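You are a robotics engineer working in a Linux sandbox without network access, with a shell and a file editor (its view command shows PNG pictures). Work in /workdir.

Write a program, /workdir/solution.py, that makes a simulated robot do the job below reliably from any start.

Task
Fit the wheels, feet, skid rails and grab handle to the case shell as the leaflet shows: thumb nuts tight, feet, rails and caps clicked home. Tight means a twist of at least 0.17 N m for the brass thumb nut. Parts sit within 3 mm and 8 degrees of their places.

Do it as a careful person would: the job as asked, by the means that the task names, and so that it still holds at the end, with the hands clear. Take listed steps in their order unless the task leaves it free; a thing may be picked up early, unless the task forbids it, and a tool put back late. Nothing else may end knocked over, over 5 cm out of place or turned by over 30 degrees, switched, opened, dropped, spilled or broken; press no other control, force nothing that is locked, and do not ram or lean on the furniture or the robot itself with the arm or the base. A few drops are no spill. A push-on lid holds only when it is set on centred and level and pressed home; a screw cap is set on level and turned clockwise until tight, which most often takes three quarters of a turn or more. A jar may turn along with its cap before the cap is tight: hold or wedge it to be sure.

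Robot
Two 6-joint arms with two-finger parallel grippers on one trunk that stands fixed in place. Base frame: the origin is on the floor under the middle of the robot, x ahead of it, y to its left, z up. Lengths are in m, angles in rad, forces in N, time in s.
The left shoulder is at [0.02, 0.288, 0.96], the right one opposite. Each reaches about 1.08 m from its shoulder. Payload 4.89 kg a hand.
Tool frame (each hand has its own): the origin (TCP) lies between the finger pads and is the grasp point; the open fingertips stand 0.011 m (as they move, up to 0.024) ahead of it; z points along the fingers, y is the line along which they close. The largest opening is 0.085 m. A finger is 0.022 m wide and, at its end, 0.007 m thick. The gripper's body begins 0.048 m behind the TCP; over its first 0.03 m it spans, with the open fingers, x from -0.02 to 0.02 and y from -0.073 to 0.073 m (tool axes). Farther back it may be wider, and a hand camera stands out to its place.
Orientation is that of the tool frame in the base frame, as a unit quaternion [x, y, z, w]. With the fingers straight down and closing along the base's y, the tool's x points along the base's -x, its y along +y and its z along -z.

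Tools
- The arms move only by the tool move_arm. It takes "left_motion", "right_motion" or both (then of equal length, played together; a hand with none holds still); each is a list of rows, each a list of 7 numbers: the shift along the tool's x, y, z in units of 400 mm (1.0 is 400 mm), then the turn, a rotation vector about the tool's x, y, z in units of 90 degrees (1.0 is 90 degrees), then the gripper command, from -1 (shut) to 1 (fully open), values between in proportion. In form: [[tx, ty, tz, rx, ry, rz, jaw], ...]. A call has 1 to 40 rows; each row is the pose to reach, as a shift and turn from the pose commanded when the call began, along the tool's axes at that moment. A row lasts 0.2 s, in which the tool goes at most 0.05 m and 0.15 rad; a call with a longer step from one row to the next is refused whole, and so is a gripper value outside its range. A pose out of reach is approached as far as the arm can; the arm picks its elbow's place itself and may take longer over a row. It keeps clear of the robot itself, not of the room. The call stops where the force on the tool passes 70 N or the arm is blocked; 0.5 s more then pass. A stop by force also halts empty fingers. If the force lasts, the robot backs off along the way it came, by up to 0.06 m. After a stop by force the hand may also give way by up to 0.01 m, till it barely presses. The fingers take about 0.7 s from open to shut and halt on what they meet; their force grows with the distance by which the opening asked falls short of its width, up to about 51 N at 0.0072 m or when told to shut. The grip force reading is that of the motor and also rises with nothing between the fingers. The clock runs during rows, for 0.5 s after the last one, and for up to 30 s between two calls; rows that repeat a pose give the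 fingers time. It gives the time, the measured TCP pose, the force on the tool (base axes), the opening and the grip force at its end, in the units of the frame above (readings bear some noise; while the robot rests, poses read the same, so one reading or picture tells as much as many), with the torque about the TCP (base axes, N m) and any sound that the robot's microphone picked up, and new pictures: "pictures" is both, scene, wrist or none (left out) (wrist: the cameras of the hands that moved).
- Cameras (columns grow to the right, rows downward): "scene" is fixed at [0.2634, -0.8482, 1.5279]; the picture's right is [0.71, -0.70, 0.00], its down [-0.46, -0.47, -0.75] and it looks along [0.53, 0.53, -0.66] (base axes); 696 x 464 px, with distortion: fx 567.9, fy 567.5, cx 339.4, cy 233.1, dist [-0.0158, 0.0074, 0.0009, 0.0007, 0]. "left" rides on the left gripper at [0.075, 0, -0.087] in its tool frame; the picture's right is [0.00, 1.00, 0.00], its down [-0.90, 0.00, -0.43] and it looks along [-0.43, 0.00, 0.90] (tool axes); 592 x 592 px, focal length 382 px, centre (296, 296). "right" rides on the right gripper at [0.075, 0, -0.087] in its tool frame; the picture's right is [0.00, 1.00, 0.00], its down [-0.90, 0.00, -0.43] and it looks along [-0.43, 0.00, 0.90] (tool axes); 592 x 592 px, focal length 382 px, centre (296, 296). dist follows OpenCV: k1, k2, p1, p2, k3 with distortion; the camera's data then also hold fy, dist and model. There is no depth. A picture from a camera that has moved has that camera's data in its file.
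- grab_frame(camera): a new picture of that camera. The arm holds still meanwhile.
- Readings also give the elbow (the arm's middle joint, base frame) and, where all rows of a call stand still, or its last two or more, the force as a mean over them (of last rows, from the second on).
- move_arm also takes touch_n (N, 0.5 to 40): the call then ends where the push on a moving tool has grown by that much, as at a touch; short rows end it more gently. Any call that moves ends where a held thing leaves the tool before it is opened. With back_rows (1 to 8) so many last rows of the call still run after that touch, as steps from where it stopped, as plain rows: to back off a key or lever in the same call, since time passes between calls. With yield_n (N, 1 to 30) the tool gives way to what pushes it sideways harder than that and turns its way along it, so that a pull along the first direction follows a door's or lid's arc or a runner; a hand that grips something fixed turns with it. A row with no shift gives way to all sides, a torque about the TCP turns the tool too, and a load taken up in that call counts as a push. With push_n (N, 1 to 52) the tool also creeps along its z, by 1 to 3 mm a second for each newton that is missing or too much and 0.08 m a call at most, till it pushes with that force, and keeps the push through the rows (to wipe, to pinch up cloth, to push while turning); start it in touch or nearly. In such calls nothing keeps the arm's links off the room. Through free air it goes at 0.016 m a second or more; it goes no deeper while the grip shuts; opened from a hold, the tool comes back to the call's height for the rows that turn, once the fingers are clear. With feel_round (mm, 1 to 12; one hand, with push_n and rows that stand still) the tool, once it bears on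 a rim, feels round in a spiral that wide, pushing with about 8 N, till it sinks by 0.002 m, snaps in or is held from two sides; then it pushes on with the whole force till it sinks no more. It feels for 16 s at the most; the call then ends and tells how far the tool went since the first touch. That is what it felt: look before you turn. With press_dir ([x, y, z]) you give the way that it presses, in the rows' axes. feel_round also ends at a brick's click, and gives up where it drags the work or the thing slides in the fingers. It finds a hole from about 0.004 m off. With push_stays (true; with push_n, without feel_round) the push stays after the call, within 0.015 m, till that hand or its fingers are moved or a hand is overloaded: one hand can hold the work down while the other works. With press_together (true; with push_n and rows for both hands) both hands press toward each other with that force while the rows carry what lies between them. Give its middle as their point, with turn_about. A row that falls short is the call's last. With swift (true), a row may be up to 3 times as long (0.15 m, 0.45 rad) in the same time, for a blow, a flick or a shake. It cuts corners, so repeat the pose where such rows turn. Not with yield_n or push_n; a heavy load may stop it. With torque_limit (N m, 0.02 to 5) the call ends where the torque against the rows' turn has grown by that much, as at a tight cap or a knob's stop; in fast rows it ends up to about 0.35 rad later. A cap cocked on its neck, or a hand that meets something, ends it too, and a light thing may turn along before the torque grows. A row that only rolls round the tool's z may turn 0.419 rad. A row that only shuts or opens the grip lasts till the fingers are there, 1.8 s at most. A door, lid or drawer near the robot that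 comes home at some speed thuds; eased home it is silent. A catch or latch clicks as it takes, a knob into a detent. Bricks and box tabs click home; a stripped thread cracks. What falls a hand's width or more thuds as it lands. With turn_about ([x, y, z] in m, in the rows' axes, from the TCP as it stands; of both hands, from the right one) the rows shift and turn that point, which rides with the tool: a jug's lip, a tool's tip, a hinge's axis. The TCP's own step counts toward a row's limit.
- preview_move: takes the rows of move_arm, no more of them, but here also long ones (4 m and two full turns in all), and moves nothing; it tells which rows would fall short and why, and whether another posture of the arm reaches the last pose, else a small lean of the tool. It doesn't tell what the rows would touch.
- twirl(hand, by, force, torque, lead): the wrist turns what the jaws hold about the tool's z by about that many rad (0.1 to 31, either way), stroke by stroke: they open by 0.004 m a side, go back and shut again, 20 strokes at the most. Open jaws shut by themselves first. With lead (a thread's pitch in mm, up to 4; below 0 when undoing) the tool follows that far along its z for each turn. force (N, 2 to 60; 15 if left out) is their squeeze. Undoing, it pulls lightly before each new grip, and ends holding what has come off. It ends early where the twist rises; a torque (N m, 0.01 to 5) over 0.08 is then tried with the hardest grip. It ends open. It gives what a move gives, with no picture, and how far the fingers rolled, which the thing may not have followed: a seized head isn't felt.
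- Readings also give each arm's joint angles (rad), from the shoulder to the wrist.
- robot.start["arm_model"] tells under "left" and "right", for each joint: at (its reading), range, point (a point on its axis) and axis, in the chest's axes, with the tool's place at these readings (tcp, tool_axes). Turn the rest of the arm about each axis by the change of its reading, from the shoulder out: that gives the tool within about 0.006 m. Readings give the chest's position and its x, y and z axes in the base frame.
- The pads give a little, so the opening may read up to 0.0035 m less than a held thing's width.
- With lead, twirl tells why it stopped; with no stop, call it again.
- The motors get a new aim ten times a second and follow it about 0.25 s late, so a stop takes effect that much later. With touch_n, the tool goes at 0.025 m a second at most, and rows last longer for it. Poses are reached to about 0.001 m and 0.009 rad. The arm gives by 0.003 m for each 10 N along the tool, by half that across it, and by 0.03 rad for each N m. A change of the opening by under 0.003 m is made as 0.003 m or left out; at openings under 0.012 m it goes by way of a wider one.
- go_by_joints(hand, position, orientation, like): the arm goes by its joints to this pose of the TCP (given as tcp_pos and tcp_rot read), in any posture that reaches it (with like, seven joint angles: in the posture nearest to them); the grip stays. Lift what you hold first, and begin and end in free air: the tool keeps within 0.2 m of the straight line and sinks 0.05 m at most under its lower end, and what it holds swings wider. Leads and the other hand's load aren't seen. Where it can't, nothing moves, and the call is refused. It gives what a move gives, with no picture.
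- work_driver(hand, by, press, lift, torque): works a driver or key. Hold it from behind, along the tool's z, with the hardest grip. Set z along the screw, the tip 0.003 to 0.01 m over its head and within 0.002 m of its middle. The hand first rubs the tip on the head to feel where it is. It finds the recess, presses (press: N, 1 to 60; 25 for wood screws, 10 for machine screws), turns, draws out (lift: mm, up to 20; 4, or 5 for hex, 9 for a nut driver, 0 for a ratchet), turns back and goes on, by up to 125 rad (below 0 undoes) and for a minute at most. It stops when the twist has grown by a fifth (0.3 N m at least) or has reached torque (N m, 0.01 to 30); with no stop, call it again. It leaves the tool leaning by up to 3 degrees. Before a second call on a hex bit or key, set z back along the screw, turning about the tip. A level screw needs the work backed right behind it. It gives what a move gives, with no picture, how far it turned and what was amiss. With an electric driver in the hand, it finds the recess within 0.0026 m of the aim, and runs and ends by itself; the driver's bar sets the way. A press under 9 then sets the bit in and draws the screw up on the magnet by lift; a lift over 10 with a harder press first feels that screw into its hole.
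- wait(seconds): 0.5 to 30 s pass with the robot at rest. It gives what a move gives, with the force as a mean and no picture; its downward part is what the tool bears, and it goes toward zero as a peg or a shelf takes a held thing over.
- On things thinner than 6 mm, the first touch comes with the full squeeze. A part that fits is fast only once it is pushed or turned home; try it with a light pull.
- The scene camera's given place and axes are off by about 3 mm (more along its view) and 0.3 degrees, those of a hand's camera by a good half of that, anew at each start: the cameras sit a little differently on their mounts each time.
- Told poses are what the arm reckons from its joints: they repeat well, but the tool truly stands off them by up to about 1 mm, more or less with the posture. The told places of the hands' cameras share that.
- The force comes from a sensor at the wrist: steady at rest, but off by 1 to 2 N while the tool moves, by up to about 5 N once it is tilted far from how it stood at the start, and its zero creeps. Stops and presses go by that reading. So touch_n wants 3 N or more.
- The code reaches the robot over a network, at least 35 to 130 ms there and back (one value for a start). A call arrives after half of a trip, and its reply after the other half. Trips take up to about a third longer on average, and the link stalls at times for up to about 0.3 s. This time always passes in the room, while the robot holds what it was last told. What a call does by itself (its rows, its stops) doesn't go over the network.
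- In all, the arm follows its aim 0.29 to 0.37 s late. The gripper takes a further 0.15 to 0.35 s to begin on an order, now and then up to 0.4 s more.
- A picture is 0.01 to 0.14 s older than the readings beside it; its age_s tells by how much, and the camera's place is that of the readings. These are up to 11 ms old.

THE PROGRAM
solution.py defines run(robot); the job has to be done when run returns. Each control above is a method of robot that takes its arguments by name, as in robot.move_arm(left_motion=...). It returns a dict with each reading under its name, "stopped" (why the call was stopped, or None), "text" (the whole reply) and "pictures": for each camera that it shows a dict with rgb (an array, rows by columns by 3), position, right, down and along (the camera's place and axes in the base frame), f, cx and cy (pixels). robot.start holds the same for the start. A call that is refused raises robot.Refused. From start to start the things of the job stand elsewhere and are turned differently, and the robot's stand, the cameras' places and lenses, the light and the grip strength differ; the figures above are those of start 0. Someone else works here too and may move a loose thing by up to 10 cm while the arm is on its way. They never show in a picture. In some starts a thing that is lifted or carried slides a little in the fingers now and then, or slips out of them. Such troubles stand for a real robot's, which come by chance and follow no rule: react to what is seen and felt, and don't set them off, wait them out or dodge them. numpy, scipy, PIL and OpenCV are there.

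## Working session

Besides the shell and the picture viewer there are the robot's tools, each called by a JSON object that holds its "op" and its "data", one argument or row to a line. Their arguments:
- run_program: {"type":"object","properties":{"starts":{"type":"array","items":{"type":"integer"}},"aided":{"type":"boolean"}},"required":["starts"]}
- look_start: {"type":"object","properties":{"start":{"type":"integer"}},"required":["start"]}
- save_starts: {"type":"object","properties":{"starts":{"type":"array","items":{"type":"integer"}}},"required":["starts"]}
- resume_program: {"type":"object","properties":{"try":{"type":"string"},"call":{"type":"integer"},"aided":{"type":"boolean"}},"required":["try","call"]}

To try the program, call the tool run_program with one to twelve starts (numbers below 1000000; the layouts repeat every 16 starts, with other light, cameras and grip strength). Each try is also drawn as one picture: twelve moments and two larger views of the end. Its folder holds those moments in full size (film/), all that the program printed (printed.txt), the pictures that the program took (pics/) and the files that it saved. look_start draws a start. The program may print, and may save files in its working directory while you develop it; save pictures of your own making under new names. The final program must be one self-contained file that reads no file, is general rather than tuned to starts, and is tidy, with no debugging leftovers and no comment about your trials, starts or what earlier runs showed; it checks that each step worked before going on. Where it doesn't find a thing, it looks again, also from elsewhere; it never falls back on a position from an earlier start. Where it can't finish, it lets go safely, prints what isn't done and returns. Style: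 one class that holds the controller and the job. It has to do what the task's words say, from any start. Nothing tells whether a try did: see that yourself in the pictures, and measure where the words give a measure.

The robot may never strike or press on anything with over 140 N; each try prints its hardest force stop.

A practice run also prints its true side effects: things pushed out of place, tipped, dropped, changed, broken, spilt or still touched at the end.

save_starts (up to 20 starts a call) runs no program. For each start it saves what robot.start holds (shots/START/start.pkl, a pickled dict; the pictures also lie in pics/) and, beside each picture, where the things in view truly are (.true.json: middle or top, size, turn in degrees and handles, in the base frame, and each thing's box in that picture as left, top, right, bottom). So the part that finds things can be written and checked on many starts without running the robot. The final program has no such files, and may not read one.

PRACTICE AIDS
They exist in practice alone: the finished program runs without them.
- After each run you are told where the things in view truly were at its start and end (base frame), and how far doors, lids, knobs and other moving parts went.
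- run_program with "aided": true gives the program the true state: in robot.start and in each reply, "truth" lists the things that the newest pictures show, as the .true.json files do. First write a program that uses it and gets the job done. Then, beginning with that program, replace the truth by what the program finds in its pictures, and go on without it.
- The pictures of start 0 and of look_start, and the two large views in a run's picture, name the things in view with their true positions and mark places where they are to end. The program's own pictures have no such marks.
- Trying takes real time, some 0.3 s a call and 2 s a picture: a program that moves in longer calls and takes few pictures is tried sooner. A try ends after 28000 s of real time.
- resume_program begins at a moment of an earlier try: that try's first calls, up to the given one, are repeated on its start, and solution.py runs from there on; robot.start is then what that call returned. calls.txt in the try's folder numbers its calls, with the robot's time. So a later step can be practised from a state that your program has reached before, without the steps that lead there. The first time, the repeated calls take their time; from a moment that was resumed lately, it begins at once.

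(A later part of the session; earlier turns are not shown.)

```bash
cd /workdir; cat src/c_kit.py
```

```text
# ---------------------------------------------------------------- the kit (given in mm)

TABLE = 0.74
SHELL_TOP = 40
UNSEEN, BLUE, DARK, GREY, WHITE, TEAL, RED, ORANGE, BRASS, WOOD = range(10)
STUDS = [(x, y) for x in (-135.5, 135.5) for y in (-24.2, 80)]
STUD_HOLES = [(0, -52.1), (0, 52.1)]
WHEEL_PLACES = [(x, 27.9) for x in (-135.5, 135.5)]
FOOT_PEGS = [(x, -76) for x in (-135.5, 135.5)]
HANDLE_PEGS = [(x, -68.1) for x in (-54.2, 54.2)]
RAIL_PEGS = [(x, y) for x in (-72.5, 72.5) for y in (-12, 68)]
PEGS = [(FOOT_PEGS, 6, 54), (HANDLE_PEGS, 4, 55.7), (RAIL_PEGS, 3.2, 48)]
TYRE = ((32, 3), (31.7, 6.5), (30.8, 8.8), (29.5, 10.2), (27.8, 11), (26, 11.1))
HALF_TURN = [spin(0), spin(math.pi)]
CORNERS = (0, -5, 5, -9, 9)
ROUND = [spin(k * 15 * DEGREE) for k in range(24)]


def holes(radius, places, top, bottom=0):
    return [(ring(radius, z, x, y, 24), normal, 1) for x, y in places for z, normal in ((top, EZ), (bottom, -EZ))]


def pegs(places, radius, top, bottom=38):
    return [lathe([(radius, bottom), (radius, top - 2), (radius - 1.1, top)], x, y, 16) for x, y in places]


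def seats(places, height, axes=None):
    return [frame(np.array([x, y, height]) * MM, axes) for x, y in places]


def rest(body, up):
    """The pose of a body that lies on the table with one of its directions upward."""
    axes = turn(swing(unit(np.array(up, float)), EZ))
    middle = axes @ body.middle
    return frame((-middle[0], -middle[1], TABLE - (body.vertices @ axes[2]).min()), axes)


def grip(point, across, width, bites, asides=(0,), angles=range(0, 360, 5), alongs=(0,)):
    """The ways to pinch a thing at a point, or some mm along its y from there: tool poses in its frame, from some
    angles round the line along which the fingers close, with the fingertips so many mm past the point and so many
    aside of it."""
    across, holds, costs = unit(np.array(across, float)), [], []
    first = -EZ if abs(across[2]) < 0.5 else EX
    first = unit(first - across * (first @ across))
    for angle, bite, aside, along, side in product(angles, bites, asides, alongs, (across, -across)):
        ahead = turn(across * angle * DEGREE) @ first
        holds.append(frame((point + along * EY) * MM, np.c_[np.cross(side, ahead), side, ahead])
                     @ frame((aside * MM, 0, bite * MM - fingertip(width * MM))))
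        costs.append(0.4 * bites.index(bite) / len(bites) + 0.04 * abs(aside) + 0.02 * along)
    return Record(point=np.array(point) * MM, width=width * MM, least=(width - 4) * MM, holds=np.array(holds),
                  costs=np.array(costs))


def rough_grips(body, pose):
    """Level pinches across the middle of a thing as it lies, the narrowest first. The thing may turn in the fingers
    as they shut."""
    points, pinches = np.vstack([body.points, body.vertices]) - body.middle, []
    for yaw in range(0, 180, 10):
        across, along, _ = turn(EZ * yaw * DEGREE) @ pose[:3, :3]
        spread = points[np.abs(points @ along) < 25 * MM] @ across
        pinches.append((np.ptp(spread) / MM, (body.middle + across * (spread.max() + spread.min()) / 2) / MM, across))
    for width, point, across in sorted(pinches, key=lambda pinch: pinch[0]):
        if width * MM < FULL_OPENING - 8 * MM:
            yield Record(**{**vars(grip(point, across, width, (8, 4, 0, -4), (0, -8, 8))), 'least': 3 * MM})


def tipped(degrees):
    return math.sin(degrees * DEGREE), 0, math.cos(degrees * DEGREE)


def turns_matter(sort, pose):
    """Whether a thing in this pose looks different when it is turned about the upright."""
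    return len(sort.spins) < len(ROUND) or abs(pose[2, 2]) < 0.99


def same_way_up(sort, pose, other):
    return max((pose @ symmetry)[2, :3] @ other[2, :3] for symmetry in sort.spins) > math.cos(12 * DEGREE)


def nearest_rest(sort, pose):
    return max(sort.rests, key=lambda way: max((pose @ symmetry)[2, :3] @ way[2, :3] for symmetry in sort.spins))


def stages_to(sort, pose):
    """The ways to set a thing down, from its first way to the one in which it lies or will come to rest."""
    resting = nearest_rest(sort, pose)
    return [*takewhile(lambda stage: not same_way_up(sort, stage, resting), sort.stages), resting]


def yawed(sort, resting, spot):
    """The poses of a thing that rests in one way at a spot, turned all round."""
    return [shifted(spin(yaw * DEGREE) @ resting, (*spot, 0))
            for yaw in (range(0, 360, 45) if turns_matter(sort, resting) else [0])]


def kind(name, body, colours, count, ups, stages=(), level=0, trim=(), drop=0, clicks=(), **facts):
    """One sort of thing. It rests with one of its ups upward, and comes with the first, so many mm above the table.
    A fallen one is righted by way of the stages, the nearest to its first way first. It is seated with the first of
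    its grips."""
    return Record(name=name, body=body, colours=colours, trim=trim, count=count, drop=drop, clicks=clicks,
                  rests=[rest(body, up) for up in ups], stages=[rest(body, up) for up in (ups[0], *stages)],
                  comes=shifted(rest(body, ups[0]), EZ * level * MM), **facts)


SHELL = kind(
    'shell', edged_body(
        [rounded(170, 102, 21.5, 0, 40, 6.5)] + pegs(STUDS, 3.1, 91.1, 81),
        [(rectangle(-35.3, 35.3, 24.9, 55.4, 40), EZ, 1)]
        + [(ring(radius - 1.25, top, x, y, 20), EZ, 1) for places, radius, top in PEGS for x, y in places],
        pegs(STUDS, 2.9, 83) + [peg for sizes in PEGS for peg in pegs(*sizes)], step=2.5),
    (TEAL,), 1, [EZ], trim=(WHITE, DARK, GREY, ORANGE, BRASS, RED), spins=[spin(0)],
    grips=[grip((x, y, 62), EX, 40, (10, 4)) for x, y in WHEEL_PLACES])
KEEPER_RACK = Record(
    name='keeper rack', colours=(WOOD,), trim=(),
    body=solid_body([box(-86, 86, -71, 71, 0, 5)] + mirrored([box(-81, 81, 37, 47, 5, 17)], EY)))
WHEEL_RACK = Record(
    name='wheel rack', colours=(WOOD,), trim=(),
    body=solid_body([box(-86, 86, -41, 41, 0, 6)] + mirrored([box(30, 60, -23, 23, 5, 12)], EX)))
HOUSING = kind(
    'housing', edged_body(
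        mirrored([box(-20, 20, 36.2, 66, 0, 38.6)], EY) + mirrored([box(13.1, 20, -4.7, 4.7, 0, 29.6)], EX)
        + mirrored(mirrored([box(13.1, 20, 4.7, 36.2, 0, 38.6)], EX), EY), holes(4, STUD_HOLES, 38.6)),
    (DARK,), 2, [EZ, -EZ, EX, EY], [EY], trim=(GREY,), spins=HALF_TURN, seats=seats(WHEEL_PLACES, SHELL_TOP),
    entry=51.1, slack=3,
    grips=[grip((0, 0, 22), EX, 40, (10, 4)), grip((0, 0, 19.3), EX, 40, (10, 2, -6), alongs=(0, 25, 48)),
           grip((0, 0, 19.3), EZ, 38.6, (10, 2, -6), alongs=(0, 25, 42))])
WHEEL = kind(
    'wheel', edged_body(
        [lathe([(radius, side * z) for radius, z in TYRE for side in (-1, 1)], sides=60),
         lathe([(3.9, -18.8), (3.9, 18.8)], sides=20)],
        holes(21.3, [(0, 0)], 11.1, -11.1)),
    (ORANGE,), 2, [EX, tipped(17.5)], level=8, trim=(GREY, DARK, WHITE),
    spins=ROUND + [pose @ spin(math.pi, EX) for pose in ROUND],
    seats=seats(WHEEL_PLACES, 73.5, turn(-EY * math.pi / 2)),
    entry=9, slack=6.5, grips=[grip((0, 0, 0), EZ, 22, (-11, -14)), grip((0, 0, 0), EY, 64, (8, 4))])
KEEPER = kind(
    'keeper', edged_body(
        mirrored([box(-20, 20, 34.6, 66.1, -2.4, 2.4)], EY) + mirrored([box(13.1, 20, -34.6, 34.6, -2.4, 2.4)], EX),
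        holes(3.8, STUD_HOLES, 2.4, -2.4)),
    (GREY,), 2, [EZ], level=17, spins=HALF_TURN + [pose @ spin(math.pi, EX) for pose in HALF_TURN],
    seats=seats(WHEEL_PLACES, 81), entry=12.5, slack=8, drop=4,
    grips=[grip((0, 0, 0), EX, 40, (5, 3, 1.5, 0)), grip((0, 0, 0), EX, 40, (5, 1.5, 0), alongs=(25, 50))])
NUT = kind(
    'thumb nut', edged_body(
        [lathe([(12.5, 4.3), (12.5, 11.1), (12, 12)])],
        [(ring(3.25, 12, sides=24), EZ, 1), (ring(12.52, 11.1), EZ, 0.6)]
        + [(ring(radius, z, sides=24), -EZ, 1) for radius, z in ((3.25, 0), (4.4, 0), (7.5, 0), (7.6, 4.3))],
        [lathe([(7.5, 0), (7.5, 4.7)], sides=24)], step=1),
    (BRASS, WOOD), 4, [EZ, -EZ, EX], [tipped(35), tipped(68), EX], trim=(WHITE,), spins=ROUND,
    seats=seats(STUDS, 83.6), entry=7.5, slack=9,
    grips=[grip((0, 0, 8), EY, 24, (6, 4, 2), angles=[0]), grip((0, 0, 8), EY, 24, (5, 3, 1.5), CORNERS)])
FOOT = kind(
    'foot', edged_body([lathe([(14.9, 0), (14.9, 12), (12.4, 58.3), (12.4, 63.2), (9.55, 66)])],
                       [(ring(6.5, 0), -EZ, 1)], step=1),
    (DARK,), 2, [(1, 0, -0.057), EZ, -EZ], trim=(GREY,), spins=ROUND, seats=seats(FOOT_PEGS, SHELL_TOP),
    entry=14, slack=9, clicks=[(0, 0, 66)],
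    grips=[grip((0, 0, 36), EY, 27.5, (10, 6, 3)), grip((0, 0, 33), EZ, 66, (8, 5))])
RAIL = kind(
    'rail', edged_body([np.vstack([box(-8, 8, -60, 60, 0, 9), rounded(8, 60, 3, 9, 15.7, 3)])],
                       [(ring(3.5, 0, 0, y), -EZ, 1) for y in (-40, 40)]
                       + [(np.array([(x * side, -57, z), (x * side, 57, z)]), side * EX, weight)
                          for side in (-1, 1) for x, z, weight in ((8, 9.5, 0.15), (7.2, 14.7, 0.5))]),
    (GREY, DARK), 2, [EZ, -EZ, EX, EY], [EY], spins=HALF_TURN, seats=seats([(-72.5, 28), (72.5, 28)], SHELL_TOP),
    entry=8, slack=5, clicks=[(0, 0, 15.7), (0, 40, 15.7), (0, -40, 15.7)],
    grips=[grip((0, 0, 9), EX, 16, (5, 3, 1, -1, -3)), grip((0, 0, 8), EX, 16, (5, 2, -1), alongs=(0, 25, 45)),
           grip((0, 0, 8), EZ, 15.7, (5, 2, -1), alongs=(0, 25, 48))])
HANDLE = kind(
    'handle', edged_body(
        mirrored([box(33, 67, -12, 12, 0, 5), box(33, 40, -10, 10, 5, 26)], EX)
        + [np.vstack([box(-40, 40, -10, 10, 26, 31.5), rectangle(-38, 38, -8, 8, 33.5)])],
        holes(4.5, [(-54.2, 0), (54.2, 0)], 5)),
    (DARK,), 1, [EZ, -EZ, (0, 1, -0.075)], [(0, 0.3, 1), EY, tipped(70)], trim=(GREY,), spins=HALF_TURN,
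    seats=seats([(0, -68.1)], SHELL_TOP), entry=15.7, slack=3,
    grips=[grip((0, 0, 29), EY, 20, (8, 4)), grip((0, 0, 20), EX, 80, (6, 3, 0), CORNERS),
           grip((50, 0, 2.5), EY, 24, (10, 6))])
CAP = kind(
    'cap', edged_body([lathe([(9, 0), (9, 12.4), (6.6, 15)])], [(ring(radius, 0), -EZ, 1) for radius in (4, 5.6)], step=1),
    (RED,), 2, [EZ, -EZ, EX], [tipped(25), EX], trim=(GREY, ORANGE), spins=ROUND, seats=seats(HANDLE_PEGS, 45),
    entry=10.7, slack=7.5, clicks=[(0, 0, 15)],
    grips=[grip((0, 0, 8), EY, 18, (4, 2, 0), angles=range(-20, 21, 5)), grip((0, 0, 7), EY, 18, (4, 2), CORNERS)])
STEPS = (HOUSING, WHEEL, KEEPER, NUT, FOOT, RAIL, HANDLE, CAP)
```

```bash
cd /workdir; cat src/d_see.py
```

```text
# ---------------------------------------------------------------- pictures

TABLE_COLOUR = np.array([158, 176, 190])
GAMMA = (255 * np.linspace(0, 1, 256) ** 1.5).astype(np.float32)


def camera_pose(picture):
    axes = np.array([picture['right'], picture['down'], picture['along']]).T
    return frame(picture['position'], Rotation.from_matrix(axes).as_matrix())


def project(view, points):
    local = apply(inverse(view.pose), points)
    return view.centre + view.f * local[..., :2] / np.maximum(local[..., 2:], 0.01)


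def pixels_at(image, where, blend=cv2.INTER_LINEAR):
    where = np.asarray(where, np.float32)
    return cv2.remap(image, where[..., 0], where[..., 1], blend, borderMode=cv2.BORDER_CONSTANT)


def colour_labels(rgb, gain):
    """The name of each pixel's colour, once the gain has taken out the camera's cast. Grey faces that mirror the
    table are as blue as it is, but darker."""
    red, green, blue = np.log(cv2.GaussianBlur(rgb.astype(np.float32), (0, 0), 0.9) * gain + 10).transpose(2, 0, 1)
    red, blue = red - green, blue - green
    darkness = cv2.morphologyEx(green * (blue - red > 0.115), cv2.MORPH_BLACKHAT, np.ones((51, 51), np.uint8))
    rules = [(DARK, (green < 3.6) & (red < 0.5)), (TEAL, red < np.where(green > 4.6, -0.26, -0.45)),
             (RED, (red > 0.4) & (blue > -0.5 * red)), (ORANGE, red > 0.42),
             (BRASS, (blue < -0.85) | (blue < -0.4) & (green > 5.3 + 0.8 * (blue + 0.4))),
             (WOOD, (blue < -0.2) & (red > 0.04) & (green > 3.9)),
             (BLUE, (blue - red > 0.115 + 0.35 * np.maximum(darkness - 0.2, 0)) & (green > 4.25)),
             (DARK, green < 4.5), (GREY, green < 5.25)]
    return np.select([rule for _, rule in rules], [name for name, _ in rules], WHITE).astype(np.uint8)


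def silhouette(view, body, pose):
    mask = np.zeros(view.rgb.shape[:2], np.uint8)
    for corners in body.corners:
        hull = cv2.convexHull(np.round(16 * project(view, apply(pose, corners))).astype(np.int32))
        cv2.fillConvexPoly(mask, hull, 1, shift=4)
    return mask


def grown(mask, reach):
    """The mask, or the heights, widened by so many cells; narrowed below zero."""
    disc = cv2.getStructuringElement(cv2.MORPH_ELLIPSE, (2 * abs(reach) + 1,) * 2)
    return (cv2.dilate if reach > 0 else cv2.erode)(mask, disc)


def visible_edges(view, body, pose, others):
    """The indices of the body's edge samples that the view shows."""
    eye = view.pose[:3, 3]
    sight = unit(apply(inverse(pose), eye) - body.points)
    a, b = (sight * body.face_a).sum(1), (sight * body.face_b).sum(1)
    index = np.flatnonzero((a * b < 0) | body.sharp & (np.minimum(a, b) > 0.12))
    points = apply(pose, body.points[index])
    where = project(view, points)
    keep = ((points - eye) @ view.pose[:3, 2] > 0.03) & (where > 8).all(1) & (where < len(view.rgb) - 9).all(1)
    for other, other_pose, margin in [(view.gripper, view.tool, MM), (body, pose, -0.15 * MM), *others]:
        keep[keep] = ~hidden(points[keep], eye, other, other_pose, margin)
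    return index[keep]


def edge_offsets(view, body, pose, index, spread):
    """For edge samples: their places, how they move across their edge in the picture for a shift in space, and the
    offset and strength of the best edge that the picture shows near them."""
    points = apply(pose, body.points[index])
    where = project(view, points)
    slopes = np.stack([project(view, points + axis * 0.01 * MM) - where for axis in np.eye(3)], -1) / (0.01 * MM)
    along = unit(np.einsum('nij,nj->ni', slopes, body.tangents[index] @ pose[:3, :3].T) + 1e-9)
    normals = along[:, ::-1] * (-1, 1)
    reach = math.ceil(1.5 * spread) + 2
    offsets = np.arange(-reach, reach + 0.1, 0.5)
    across = where[:, None] + normals[:, None] * offsets[:, None]
    colour = sum(pixels_at(view.image, across + k * along[:, None]) for k in (-1, 0, 1)) / 3
    strength = np.linalg.norm(colour[:, 4:] - colour[:, :-4], axis=2)
    low, peak, high, offsets = strength[:, :-2], strength[:, 1:-1], strength[:, 2:], offsets[3:-3]
    merit = np.where((peak >= low) & (peak > high), np.sqrt(peak), 0) * np.exp(-0.5 * (offsets / spread) ** 2)
    best = np.arange(len(index)), merit.argmax(1)
    fine = 0.25 * (low[best] - high[best]) / np.minimum(low[best] - 2 * peak[best] + high[best], -1e-6)
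    return (points, np.einsum('nij,ni->nj', slopes, normals), offsets[best[1]] + np.clip(fine, -0.25, 0.25),
            np.where(merit[best] > 0, peak[best], 0))


def edge_equations(view, body, pose, index, spread):
    """Weighted equations for the shift and the turn about the base's origin that bring some edge samples onto the
    edges in the picture, and how many of them lie on an edge out of how many."""
    if len(index) < 4:
        return np.zeros((0, 6)), np.zeros(0), np.zeros(2)
    points, slopes, offsets, strength = edge_offsets(view, body, pose, index, spread)
    sight = unit(body.points[index] - apply(inverse(pose), view.pose[:3, 3]))
    lengths = body.weights[index] * np.linalg.norm(np.cross(body.tangents[index], sight), axis=1)
    clear = np.minimum(strength / 18, 1) * lengths
    weight = clear * np.minimum(strength / 18, 1) / (1 + (offsets / (0.4 * spread)) ** 2) ** 2
    scale = np.sqrt(weight * min(1, 40 / max(weight.sum(), 1))) / (0.25 * spread)
    tally = np.array([(clear * np.exp(-0.5 * (offsets / 0.8) ** 2)).sum(), lengths.sum()])
    return np.c_[slopes, np.cross(points, slopes)] * scale[:, None], offsets * scale, tally


def twist_map(axes, centre):
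    """Turns a shift along some axes and a turn about a point into the same motion about the base's origin."""
    return np.block([[axes, np.cross(centre, axes.T).T], [np.zeros((3, 3)), axes]])


def twisted(pose, twist, axes, centre):
    return shifted(turned(pose, axes @ twist[3:], centre), axes @ twist[:3])


def fit_pose(views, body, start, doubt, others=(), axes=np.eye(3), centre=None, spread=6):
    """Fits a body's edges to the views, from a pose whose doubt is given in mm and degrees along and about the axes.
    Gives the pose and the share of its edges that the pictures show."""
    centre = apply(start, body.middle) if centre is None else centre
    stiffness = np.diag(1 / (np.array(doubt) * np.repeat([MM, DEGREE], 3) + 1e-7) ** 2)
    twist, pose, tally = np.zeros(6), start, np.zeros(2)
    for reach in np.maximum(spread * 0.68 ** np.arange(math.ceil(2.6 * math.log(spread)) + 1), 1.5):
        rows, offsets, tallies = zip(*(edge_equations(view, body, pose, visible_edges(view, body, pose, others), reach)
                                       for view in views))
        rows, tally = np.vstack(rows) @ twist_map(axes, centre + axes @ twist[:3]), sum(tallies)
        twist += np.linalg.solve(rows.T @ rows + stiffness, rows.T @ np.concatenate(offsets) - stiffness @ twist)
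        pose = twisted(start, twist, axes, centre)
    return pose, tally[0] / max(tally[1], 15)


def telling_edges(views, body, pose, rival, others):
    """Of the edges that a body has in this pose but not in a rival one, the share that the pictures show."""
    tally = np.array([1.5, 5])
    for view in views:
        index = visible_edges(view, body, pose, others)
        theirs = project(view, apply(rival, body.points[visible_edges(view, body, rival, others)]))
        gaps = KDTree(theirs).query(project(view, apply(pose, body.points[index])))[0]
        tally += edge_equations(view, body, pose, index[gaps > 2.5], 1.5)[2]
    return tally[0] / tally[1]


def stray_edges(views, body, pose):
    """How much edge the pictures show where the body has plain faces in this pose, by the length of its outline."""
    stray, length = 0, 1
    for view in views:
        shape, eye = silhouette(view, body, pose), view.pose[:3, 3]
        edges = cv2.Canny(cv2.GaussianBlur(view.rgb, (0, 0), 0.8), 25, 45)
        pixels = np.argwhere(grown(shape, -2) & (edges > 0) & (view.labels != UNSEEN))[:, ::-1]
        sight = apply(inverse(pose), eye) - body.points
        own = apply(pose, body.points[np.maximum((sight * body.face_a).sum(1), (sight * body.face_b).sum(1)) > 0])
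        own = own[~hidden(own, eye, body, pose)]
        stray += (KDTree(project(view, own)).query(pixels.reshape(-1, 2))[0] > 2.5).sum()
        length += (shape - grown(shape, -1)).sum()
    return min(stray / length, 1)


def shows_bare_table(view, body, pose):
    """Whether the view shows the table where a body should be."""
    if apply(inverse(view.pose) @ pose, body.vertices)[:, 2].min() < 0.1:
        return False
    labels = view.labels[grown(silhouette(view, body, pose), -2) > 0]
    return len(labels) > 60 and np.mean(labels == BLUE) > 0.6


def colour_match(views, sort, pose, others=()):
    """How much more the thing's colours fill its outline than they show just outside it."""
    counts, level = np.zeros((2, 2)), apply(pose, sort.body.middle)[2]
    for view in views:
        shape, eye = silhouette(view, sort.body, pose), view.pose[:3, 3]
        for row, zone in zip(counts, (grown(shape, -1), grown(shape, 7) - grown(shape, 3))):
            pixels = np.argwhere(zone)
            stride = 1 + len(pixels) // 500
            pixels = pixels[::stride]
            labels = view.labels[tuple(pixels.T)]
            rays = np.c_[(pixels[:, ::-1] - view.centre) / view.f, np.ones(len(pixels))] @ view.pose[:3, :3].T
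            points = eye + rays * (level - eye[2]) / np.minimum(rays[:, 2:], -0.05)
            keep = ~np.isin(labels, (UNSEEN, *sort.trim))
            for other in others:
                keep[keep] = ~hidden(points[keep], eye, *other)
            row += stride * np.isin(labels[keep], sort.colours).sum(), stride * keep.sum()
    inside, around = counts[:, 0] / np.maximum(counts[:, 1], 60)
    return inside - 0.7 * around


# ---------------------------------------------------------------- maps of the table

CELL = 2 * MM
MAP_CORNER = np.array([0.36, -0.96])
MAP_SHAPE = (490, 900)


def cells(points):
    index = np.rint((points[..., :2] - MAP_CORNER) / CELL).astype(np.int32)
    return np.clip(index[..., 0], 0, MAP_SHAPE[0] - 1), np.clip(index[..., 1], 0, MAP_SHAPE[1] - 1)


def map_lens(view, height):
    """The projection from the map's cells at one height to the picture."""
    ground = np.array([[0, CELL, MAP_CORNER[0]], [CELL, 0, MAP_CORNER[1]], [0, 0, height], [0, 0, 1]])
    lens = np.array([[view.f, 0, view.centre[0]], [0, view.f, view.centre[1]], [0, 0, 1]])
    return lens @ inverse(view.pose)[:3] @ ground


def from_above(view, image, height):
    """The image laid out on the map, as if all that it shows lay at one height."""
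    return cv2.warpPerspective(image, map_lens(view, height), MAP_SHAPE[::-1],
                               flags=cv2.INTER_NEAREST | cv2.WARP_INVERSE_MAP)


def in_picture(view, mask):
    """A mask on the table as the view shows it."""
    return cv2.warpPerspective(mask, map_lens(view, TABLE), view.labels.shape[::-1], flags=cv2.INTER_NEAREST)


def colour_share(views, colours, against, height):
    """For each cell at a height, the share of the views that see these colours there rather than the others."""
    votes = np.zeros(256, np.uint8)
    votes[list(against)] = 1
    votes[list(colours)] = 17
    seen = sum(cv2.LUT(from_above(view, view.labels, height), votes) for view in views[-15:])
    return (seen >> 4) / ((seen & 15) + np.float32(0.2))


def largest_patch(mask):
    """The convex hull of the mask's largest patch."""
    outlines = cv2.findContours(mask.astype(np.uint8), cv2.RETR_EXTERNAL, cv2.CHAIN_APPROX_SIMPLE)[0]
    hull = np.zeros(MAP_SHAPE, np.uint8)
    if outlines:
        cv2.fillConvexPoly(hull, cv2.convexHull(max(outlines, key=cv2.contourArea)), 1)
    return hull


def likely_poses(views, sort, resting, area):
    """Where the colours on the map look like a thing that rests in this way, best first."""
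    vertices = apply(resting, sort.body.vertices)
    low, high = vertices.min(0), vertices.max(0)
    step = max(CELL, math.sqrt(np.prod((high - low)[:2])) / 30)
    plane = lattice(low[:2] - 3 * step, high[:2] + 3 * step, step)
    heights = low[2] + (SHELL_TOP * MM if sort is SHELL else high[2] - low[2]) * np.array([0.1, 0.5, 0.9])
    gaps = [outside(sort.body, apply(inverse(resting), np.c_[plane, np.full(len(plane), z)])) for z in heights]
    sides = ConvexHull(vertices[:, :2]).equations
    nearest = (plane @ sides[:, :2].T + sides[:, 2]).max(1)
    shares = [colour_share(views, sort.colours, (BLUE, WOOD, TEAL), z) for z in heights]
    inside = [thinned(plane[gap < -0.5 * MM], 60) for gap in gaps]
    border = thinned(plane[(nearest > 2 * MM) & (nearest < 3 * step)], 80)
    stride = round(step / CELL)
    near = grown((np.min(shares, axis=0) > 0.4).astype(np.uint8), 6) & area
    spots = np.argwhere(near[::stride, ::stride]) * stride
    places, starts = spots * CELL + MAP_CORNER, spots @ (MAP_SHAPE[1], 1)
    yaws = np.arange(0, 180 if turns_matter(sort, resting) else 1, 6) * DEGREE
    scores = np.zeros((len(yaws), len(places)))
    for score, yaw in zip(scores, yaws):
        for share, points in zip(shares, inside):
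            for pattern, weight in ((points, 1 / sum(map(len, inside))), (border, -1 / (len(shares) * len(border)))):
                offsets = np.rint(pattern @ turn(-EZ * yaw)[:2, :2] / CELL).astype(int) @ (MAP_SHAPE[1], 1)
                score += weight * share.take(offsets[:, None] + starts, mode='clip').sum(0)
    best, found = scores.max(0, initial=0), []
    while len(found) < sort.count + 3 and best.max(initial=0) > 0.3:
        k = best.argmax()
        found.append(shifted(spin(yaws[scores[:, k].argmax()]) @ resting, np.r_[places[k], 0]))
        best[np.linalg.norm(places - places[k], axis=1) < max(0.7 * sort.body.radius, 15 * MM)] = 0
    return found


def tumbled_poses(views, sort, point):
    """Poses near a point, in any attitude, at which a thing lies within its colours in all the views, best first. A
    swarm of poses climbs by ever smaller random steps."""
    chance, body = np.random.default_rng(0), sort.body
    points = 0.97 * (thinned(np.vstack([body.points, body.vertices]), 90) - body.middle)
    masks = [np.select([np.isin(view.labels, labels) for labels in (sort.colours, sort.trim, UNSEEN)],
                       np.float32([1, 0.85, 0.6])) for view in views]
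    agility = 0.35 * body.radius / np.sqrt((points ** 2).sum(1)[:, None] - points ** 2).max(0)
    axes = Rotation.from_quat(chance.normal(size=(1500, 4))).as_matrix()
    places = point + chance.normal(size=(1500, 3)) * (5 * MM + 0.25 * body.radius)

    def fill(images, axes, places):
        spots = points @ axes.transpose(0, 2, 1) + places[:, None]
        return (np.prod([pixels_at(image, project(view, spots)).mean(1) for view, image in zip(views, images)], axis=0)
                - 30 * np.maximum(TABLE - spots[..., 2].min(1), 0))

    for size, count in (1, 400), (0.5, 200), (0.25, 100), (0.12, 60), (0.06, 60):
        images = [cv2.GaussianBlur(mask, (0, 0), 1 + 200 * size * body.radius) for mask in masks]
        scores = fill(images, axes, places)
        best = np.argsort(-scores)[:count]
        axes, places, scores = axes[best], places[best], scores[best]
        for _ in range(6000 // count):
            steps = chance.normal(size=(2, count, 3)) * size * chance.random((2, count, 1))
            tried = axes @ Rotation.from_rotvec(steps[0] * agility).as_matrix(), places + 0.25 * body.radius * steps[1]
            new = fill(images, *tried)
            better = new > scores
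            axes[better], places[better], scores[better] = tried[0][better], tried[1][better], new[better]
    found = []
    for k in np.argsort(-scores):
        pose = frame(places[k] - axes[k] @ body.middle, axes[k])
        if not any(same_way_up(sort, pose, other) for other in found):
            found.append(pose)
    return found[:8]


def thinned(points, count):
    return points[np.random.default_rng(0).permutation(len(points))[:count]]


def stamp(heights, body, pose):
    """Raises the map of heights to the body's top."""
    back = inverse(pose)
    for planes, corners in zip(body.planes, body.corners):
        rows, columns = cells(apply(pose, corners))
        window = np.s_[rows.min():rows.max() + 1, columns.min():columns.max() + 1]
        faces = planes @ back
        level = np.moveaxis(np.mgrid[window], 0, -1) * CELL + MAP_CORNER
        rising = np.where(np.abs(faces[:, 2]) < 1e-6, 1e-6, faces[:, 2])
        limits = (0.4 * MM - level @ faces[:, :2].T - faces[:, 3]) / rising
        top, bottom = limits[..., rising > 0].min(-1), limits[..., rising < 0].max(-1)
        heights[window] = np.maximum(heights[window], np.where(top > bottom, top - 0.4 * MM, 0))


def outline(body, pose):
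    """Points round a body, seen from above."""
    points = apply(pose, body.vertices)[:, :2]
    corners = points[ConvexHull(points).vertices]
    points = np.vstack([np.linspace(a, b, math.ceil(np.linalg.norm(b - a) / (10 * MM)), endpoint=False)
                        for a, b in zip(corners, np.roll(corners, 1, 0))])
    return points[np.unique(np.round(points / (6 * MM)), axis=0, return_index=True)[1]]


def footprint(body, pose):
    mask = np.zeros(MAP_SHAPE, np.uint8)
    cv2.fillConvexPoly(mask, cv2.convexHull(np.stack(cells(apply(pose, body.vertices))[::-1], -1)), 1)
    return mask


def find_racks(views, area):
    """The wooden racks on which the keepers and the wheels come."""
    wood = (colour_share(views, (WOOD,), (BLUE, TEAL), TABLE + 5 * MM) > 0.6).astype(np.uint8) & area
    for reach in -2, 16, -28, 14:
        wood = grown(wood, reach)
    racks = []
    for patch in cv2.findContours(wood, cv2.RETR_EXTERNAL, cv2.CHAIN_APPROX_SIMPLE)[0]:
        corners = cv2.boxPoints(cv2.minAreaRect(patch))[:, ::-1] * CELL + MAP_CORNER
        short, long = sorted(np.diff(corners[:3], axis=0), key=np.linalg.norm)
        if np.linalg.norm(short) > 50 * MM and np.linalg.norm(long) > 120 * MM:
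            racks.append(Record(sort=KEEPER_RACK if np.linalg.norm(short) > 110 * MM else WHEEL_RACK,
                                pose=shifted(spin(math.atan2(long[1], long[0])), (*corners.mean(0), TABLE))))
    return racks
```

```bash
cd /workdir; cat src/e_plan.py
```

```text
# ---------------------------------------------------------------- planning grasps

TAKE_GAP, RELEASE_GAP, LEAST_DROP = 6 * MM, 3 * MM, 6 * MM
THREAD_PITCH, TIGHT, FIRM_PUSH = 1 * MM, 0.26, 56
SEARCH = np.vstack([(0, 0), ring(0.9, 0, sides=6)[[0, 3, 1, 4, 2, 5], :2], ring(1.7, 0, sides=8)[:, :2]])
MARGINS = ((1, np.inf), (2, 0.3), (4, 0.1))
WRIST_BALL = np.vstack([ring(60 * math.cos(a), -60 * math.sin(a), sides=8) for a in (0, 0.6, 1.2)]) * MM
SIGHTS = unit(np.array([(0.7, 0, -1), (0, 0.6, -1), (0, -0.6, -1)]))
CLEAR_SIGHT = unit(np.array([-0.17, 0, 1]))


def upright_tool(position, yaw=0.0, lean=0.0):
    """Fingers down; a lean swings them away from the camera."""
    return frame(position, turn(EZ * yaw) @ DOWN @ turn(-EY * lean))


def hand_points(opening, shut_to=None):
    """Points of the fingers and of the rest of the hand; the fingertips as far ahead as at the narrower opening."""
    fingers, others = gripper_points(round(min(opening, FULL_OPENING) / MM))
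    return fingers + EZ * (fingertip(shut_to or opening) - fingertip(opening)), others


def releasing_points(width):
    fingers, others = hand_points(width + 2 * RELEASE_GAP)
    return np.vstack([fingers, hand_points(width)[0]]), others


def effort(hand, poses, headroom=40 * MM, dip=1, skew=0.07):
    """How awkward each tool pose is for the arm: infinite where it is out of reach, its fingers close too far off
    the level or its camera's side dips too far."""
    cost = np.full(poses.shape[:-2], np.inf)
    level = (np.abs(poses[..., 2, 1]) < skew) & (poses[..., 2, 2] < -0.45) & (poses[..., 2, 0] > -dip)
    poses = poses[level]
    joints = arm_posture(hand, poses)[0]
    strain = (2 * np.arccos(np.minimum(-poses[:, 2, 2], 1)) ** 2 + 0.5 * np.maximum(-poses[:, 2, 0], 0)
              + 3 * np.abs(poses[:, 2, 1]) + np.maximum(0.6 - joints[:, 2], 0) + 0.01 * joints[:, 5] ** 2)
    cost[level] = np.where(reachable(hand, poses) & reachable(hand, shifted(poses, EZ * headroom)), strain, np.inf)
    return cost


def placed_points(hand, poses, points):
    """Points that ride with the tool, and points on the wrist, for each tool pose."""
    wrist = arm_posture(hand, poses)[1][:, :, None] + WRIST_BALL
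    return np.concatenate([points @ poses[:, :3, :3].transpose(0, 2, 1) + poses[:, None, :3, 3],
                           np.nan_to_num(wrist.reshape(len(poses), -1, 3))], axis=1)


def crowding(hand, poses, points, maps):
    """How near the hand comes to things at each tool pose: infinite where it would touch them."""
    fingers, others = points
    where = placed_points(hand, poses, np.vstack([fingers, others]))
    where[:, :len(fingers), 2] -= 1 * MM
    where[:, len(fingers):, 2] -= 4 * MM
    index, cost = cells(where), np.zeros(len(poses))
    for heights, (_, price) in zip(maps, MARGINS):
        cost += np.where((heights[index] > where[..., 2]).any(1), price, 0)
    return cost


def best_hold(hand, pinch, ends, bound=np.inf):
    """The cheapest way to hold a thing that suits every end of a move. An end gives the poses that the thing may have
    there, the hand's points, the maps and the limits. Gives the cost and each end's pose of thing and tool."""
    first = ends[0].poses[None] @ pinch.holds[:, None]
    suited = np.isfinite(effort(hand, first, **ends[0].limits)).any(1)
    tools = [end.poses[None] @ pinch.holds[suited, None] for end in ends]
    efforts = [effort(hand, poses, **end.limits) for end, poses in zip(ends, tools)]
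    least = pinch.costs[suited] + sum(costs.min(1) for costs in efforts)
    best = None
    for hold in np.argsort(least):
        if least[hold] >= bound:
            break
        total, picks = pinch.costs[suited][hold], []
        for end, options, costs in zip(ends, tools, efforts):
            usable = np.flatnonzero(total + costs[hold] < bound)
            if not len(usable):
                total = np.inf
                break
            costs = costs[hold, usable] + crowding(hand, options[hold, usable], end.points, end.maps)
            total += costs.min()
            picks.append((end.poses[usable[costs.argmin()]], options[hold, usable[costs.argmin()]]))
        if total < bound:
            bound, best = total, picks
    return (bound, best) if best else (np.inf, None)


def level_axes(tool):
    """Level axes with y along the line on which the fingers close."""
    across = unit(tool[:3, 1] * (1, 1, 0))
    return np.c_[np.cross(across, EZ), across, EZ]


def stretch(hand, points):
    """How far points lie from an arm's base, seen from above."""
    return np.linalg.norm(points[..., :2] - (ARM_BASE * MIRROR[hand])[:2], axis=-1)


def nearest_hand(point):
    return min(HANDS, key=lambda hand: stretch(hand, point))


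def middle_of(thing):
    return apply(thing.pose, thing.sort.body.middle)


def count_near(point, others):
    return sum(np.linalg.norm((point - other)[:2]) < 20 * MM for other in others)


def level_poses(places, yaws):
    poses = np.tile(np.eye(4), (*np.shape(yaws), 1, 1))
    poses[..., 0, 0] = poses[..., 1, 1] = np.cos(yaws)
    poses[..., 1, 0], poses[..., 0, 1] = np.sin(yaws), -np.sin(yaws)
    poses[..., :2, 3], poses[..., 2, 3] = places, TABLE
    return poses


def heading(pose):
    return math.atan2(pose[1, 0], pose[0, 0])


def shell_gaps(poses, points):
    """For each pose of the shell, how far the nearest of some points lies outside its outline."""
    local = np.abs((points[:, :2] - poses[..., None, :2, 3]) @ poses[..., :2, :2])
    return np.linalg.norm(np.maximum(local - np.array([150, 82]) * MM, 0), axis=-1).min(-1) - 20 * MM


def seat_effort(hand, shells, sort, seat):
    """For each pose of the shell, how awkward it is for a hand to seat a part."""
    across = math.pi / 2 * (sort is not HANDLE)
    leans = [0] if sort in (NUT, CAP) else [-30, -15, 0, 15, 30]
    tools = np.array([upright_tool(seat[:3, 3] + EZ * 40 * MM, across + yaw, lean * DEGREE)
                      for yaw in (0, math.pi) for lean in leans])
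    return effort(hand, shells[:, None] @ tools, 60 * MM).min(1)


def wrist_turn(hand, start, end):
    """How far the wrist rolls about the tool's z between two poses."""
    first, last = arm_posture(hand, np.array([start, end]))[0][:, 5]
    return (last - first) * MIRROR[hand][1]


def nut_stroke(hand, stud, shell_heading):
    """The longest clockwise stroke on a stud that begins and ends with the fingers aside from the wheel: the tool's
    first pose and the angle."""
    aside = upright_tool((*stud, TABLE + 90.5 * MM + fingertip(NUT.grips[0].width)), shell_heading + math.pi / 2)
    roll = arm_posture(hand, aside)[0][5] * MIRROR[hand][1]
    first = roll % math.pi - math.pi
    begin, end = max(first - 0.55, JOINT_LOW[5] + 0.02), min(first + math.pi + 0.55, JOINT_HIGH[5] - 0.02)
    return aside @ spin(begin - roll), end - begin
```

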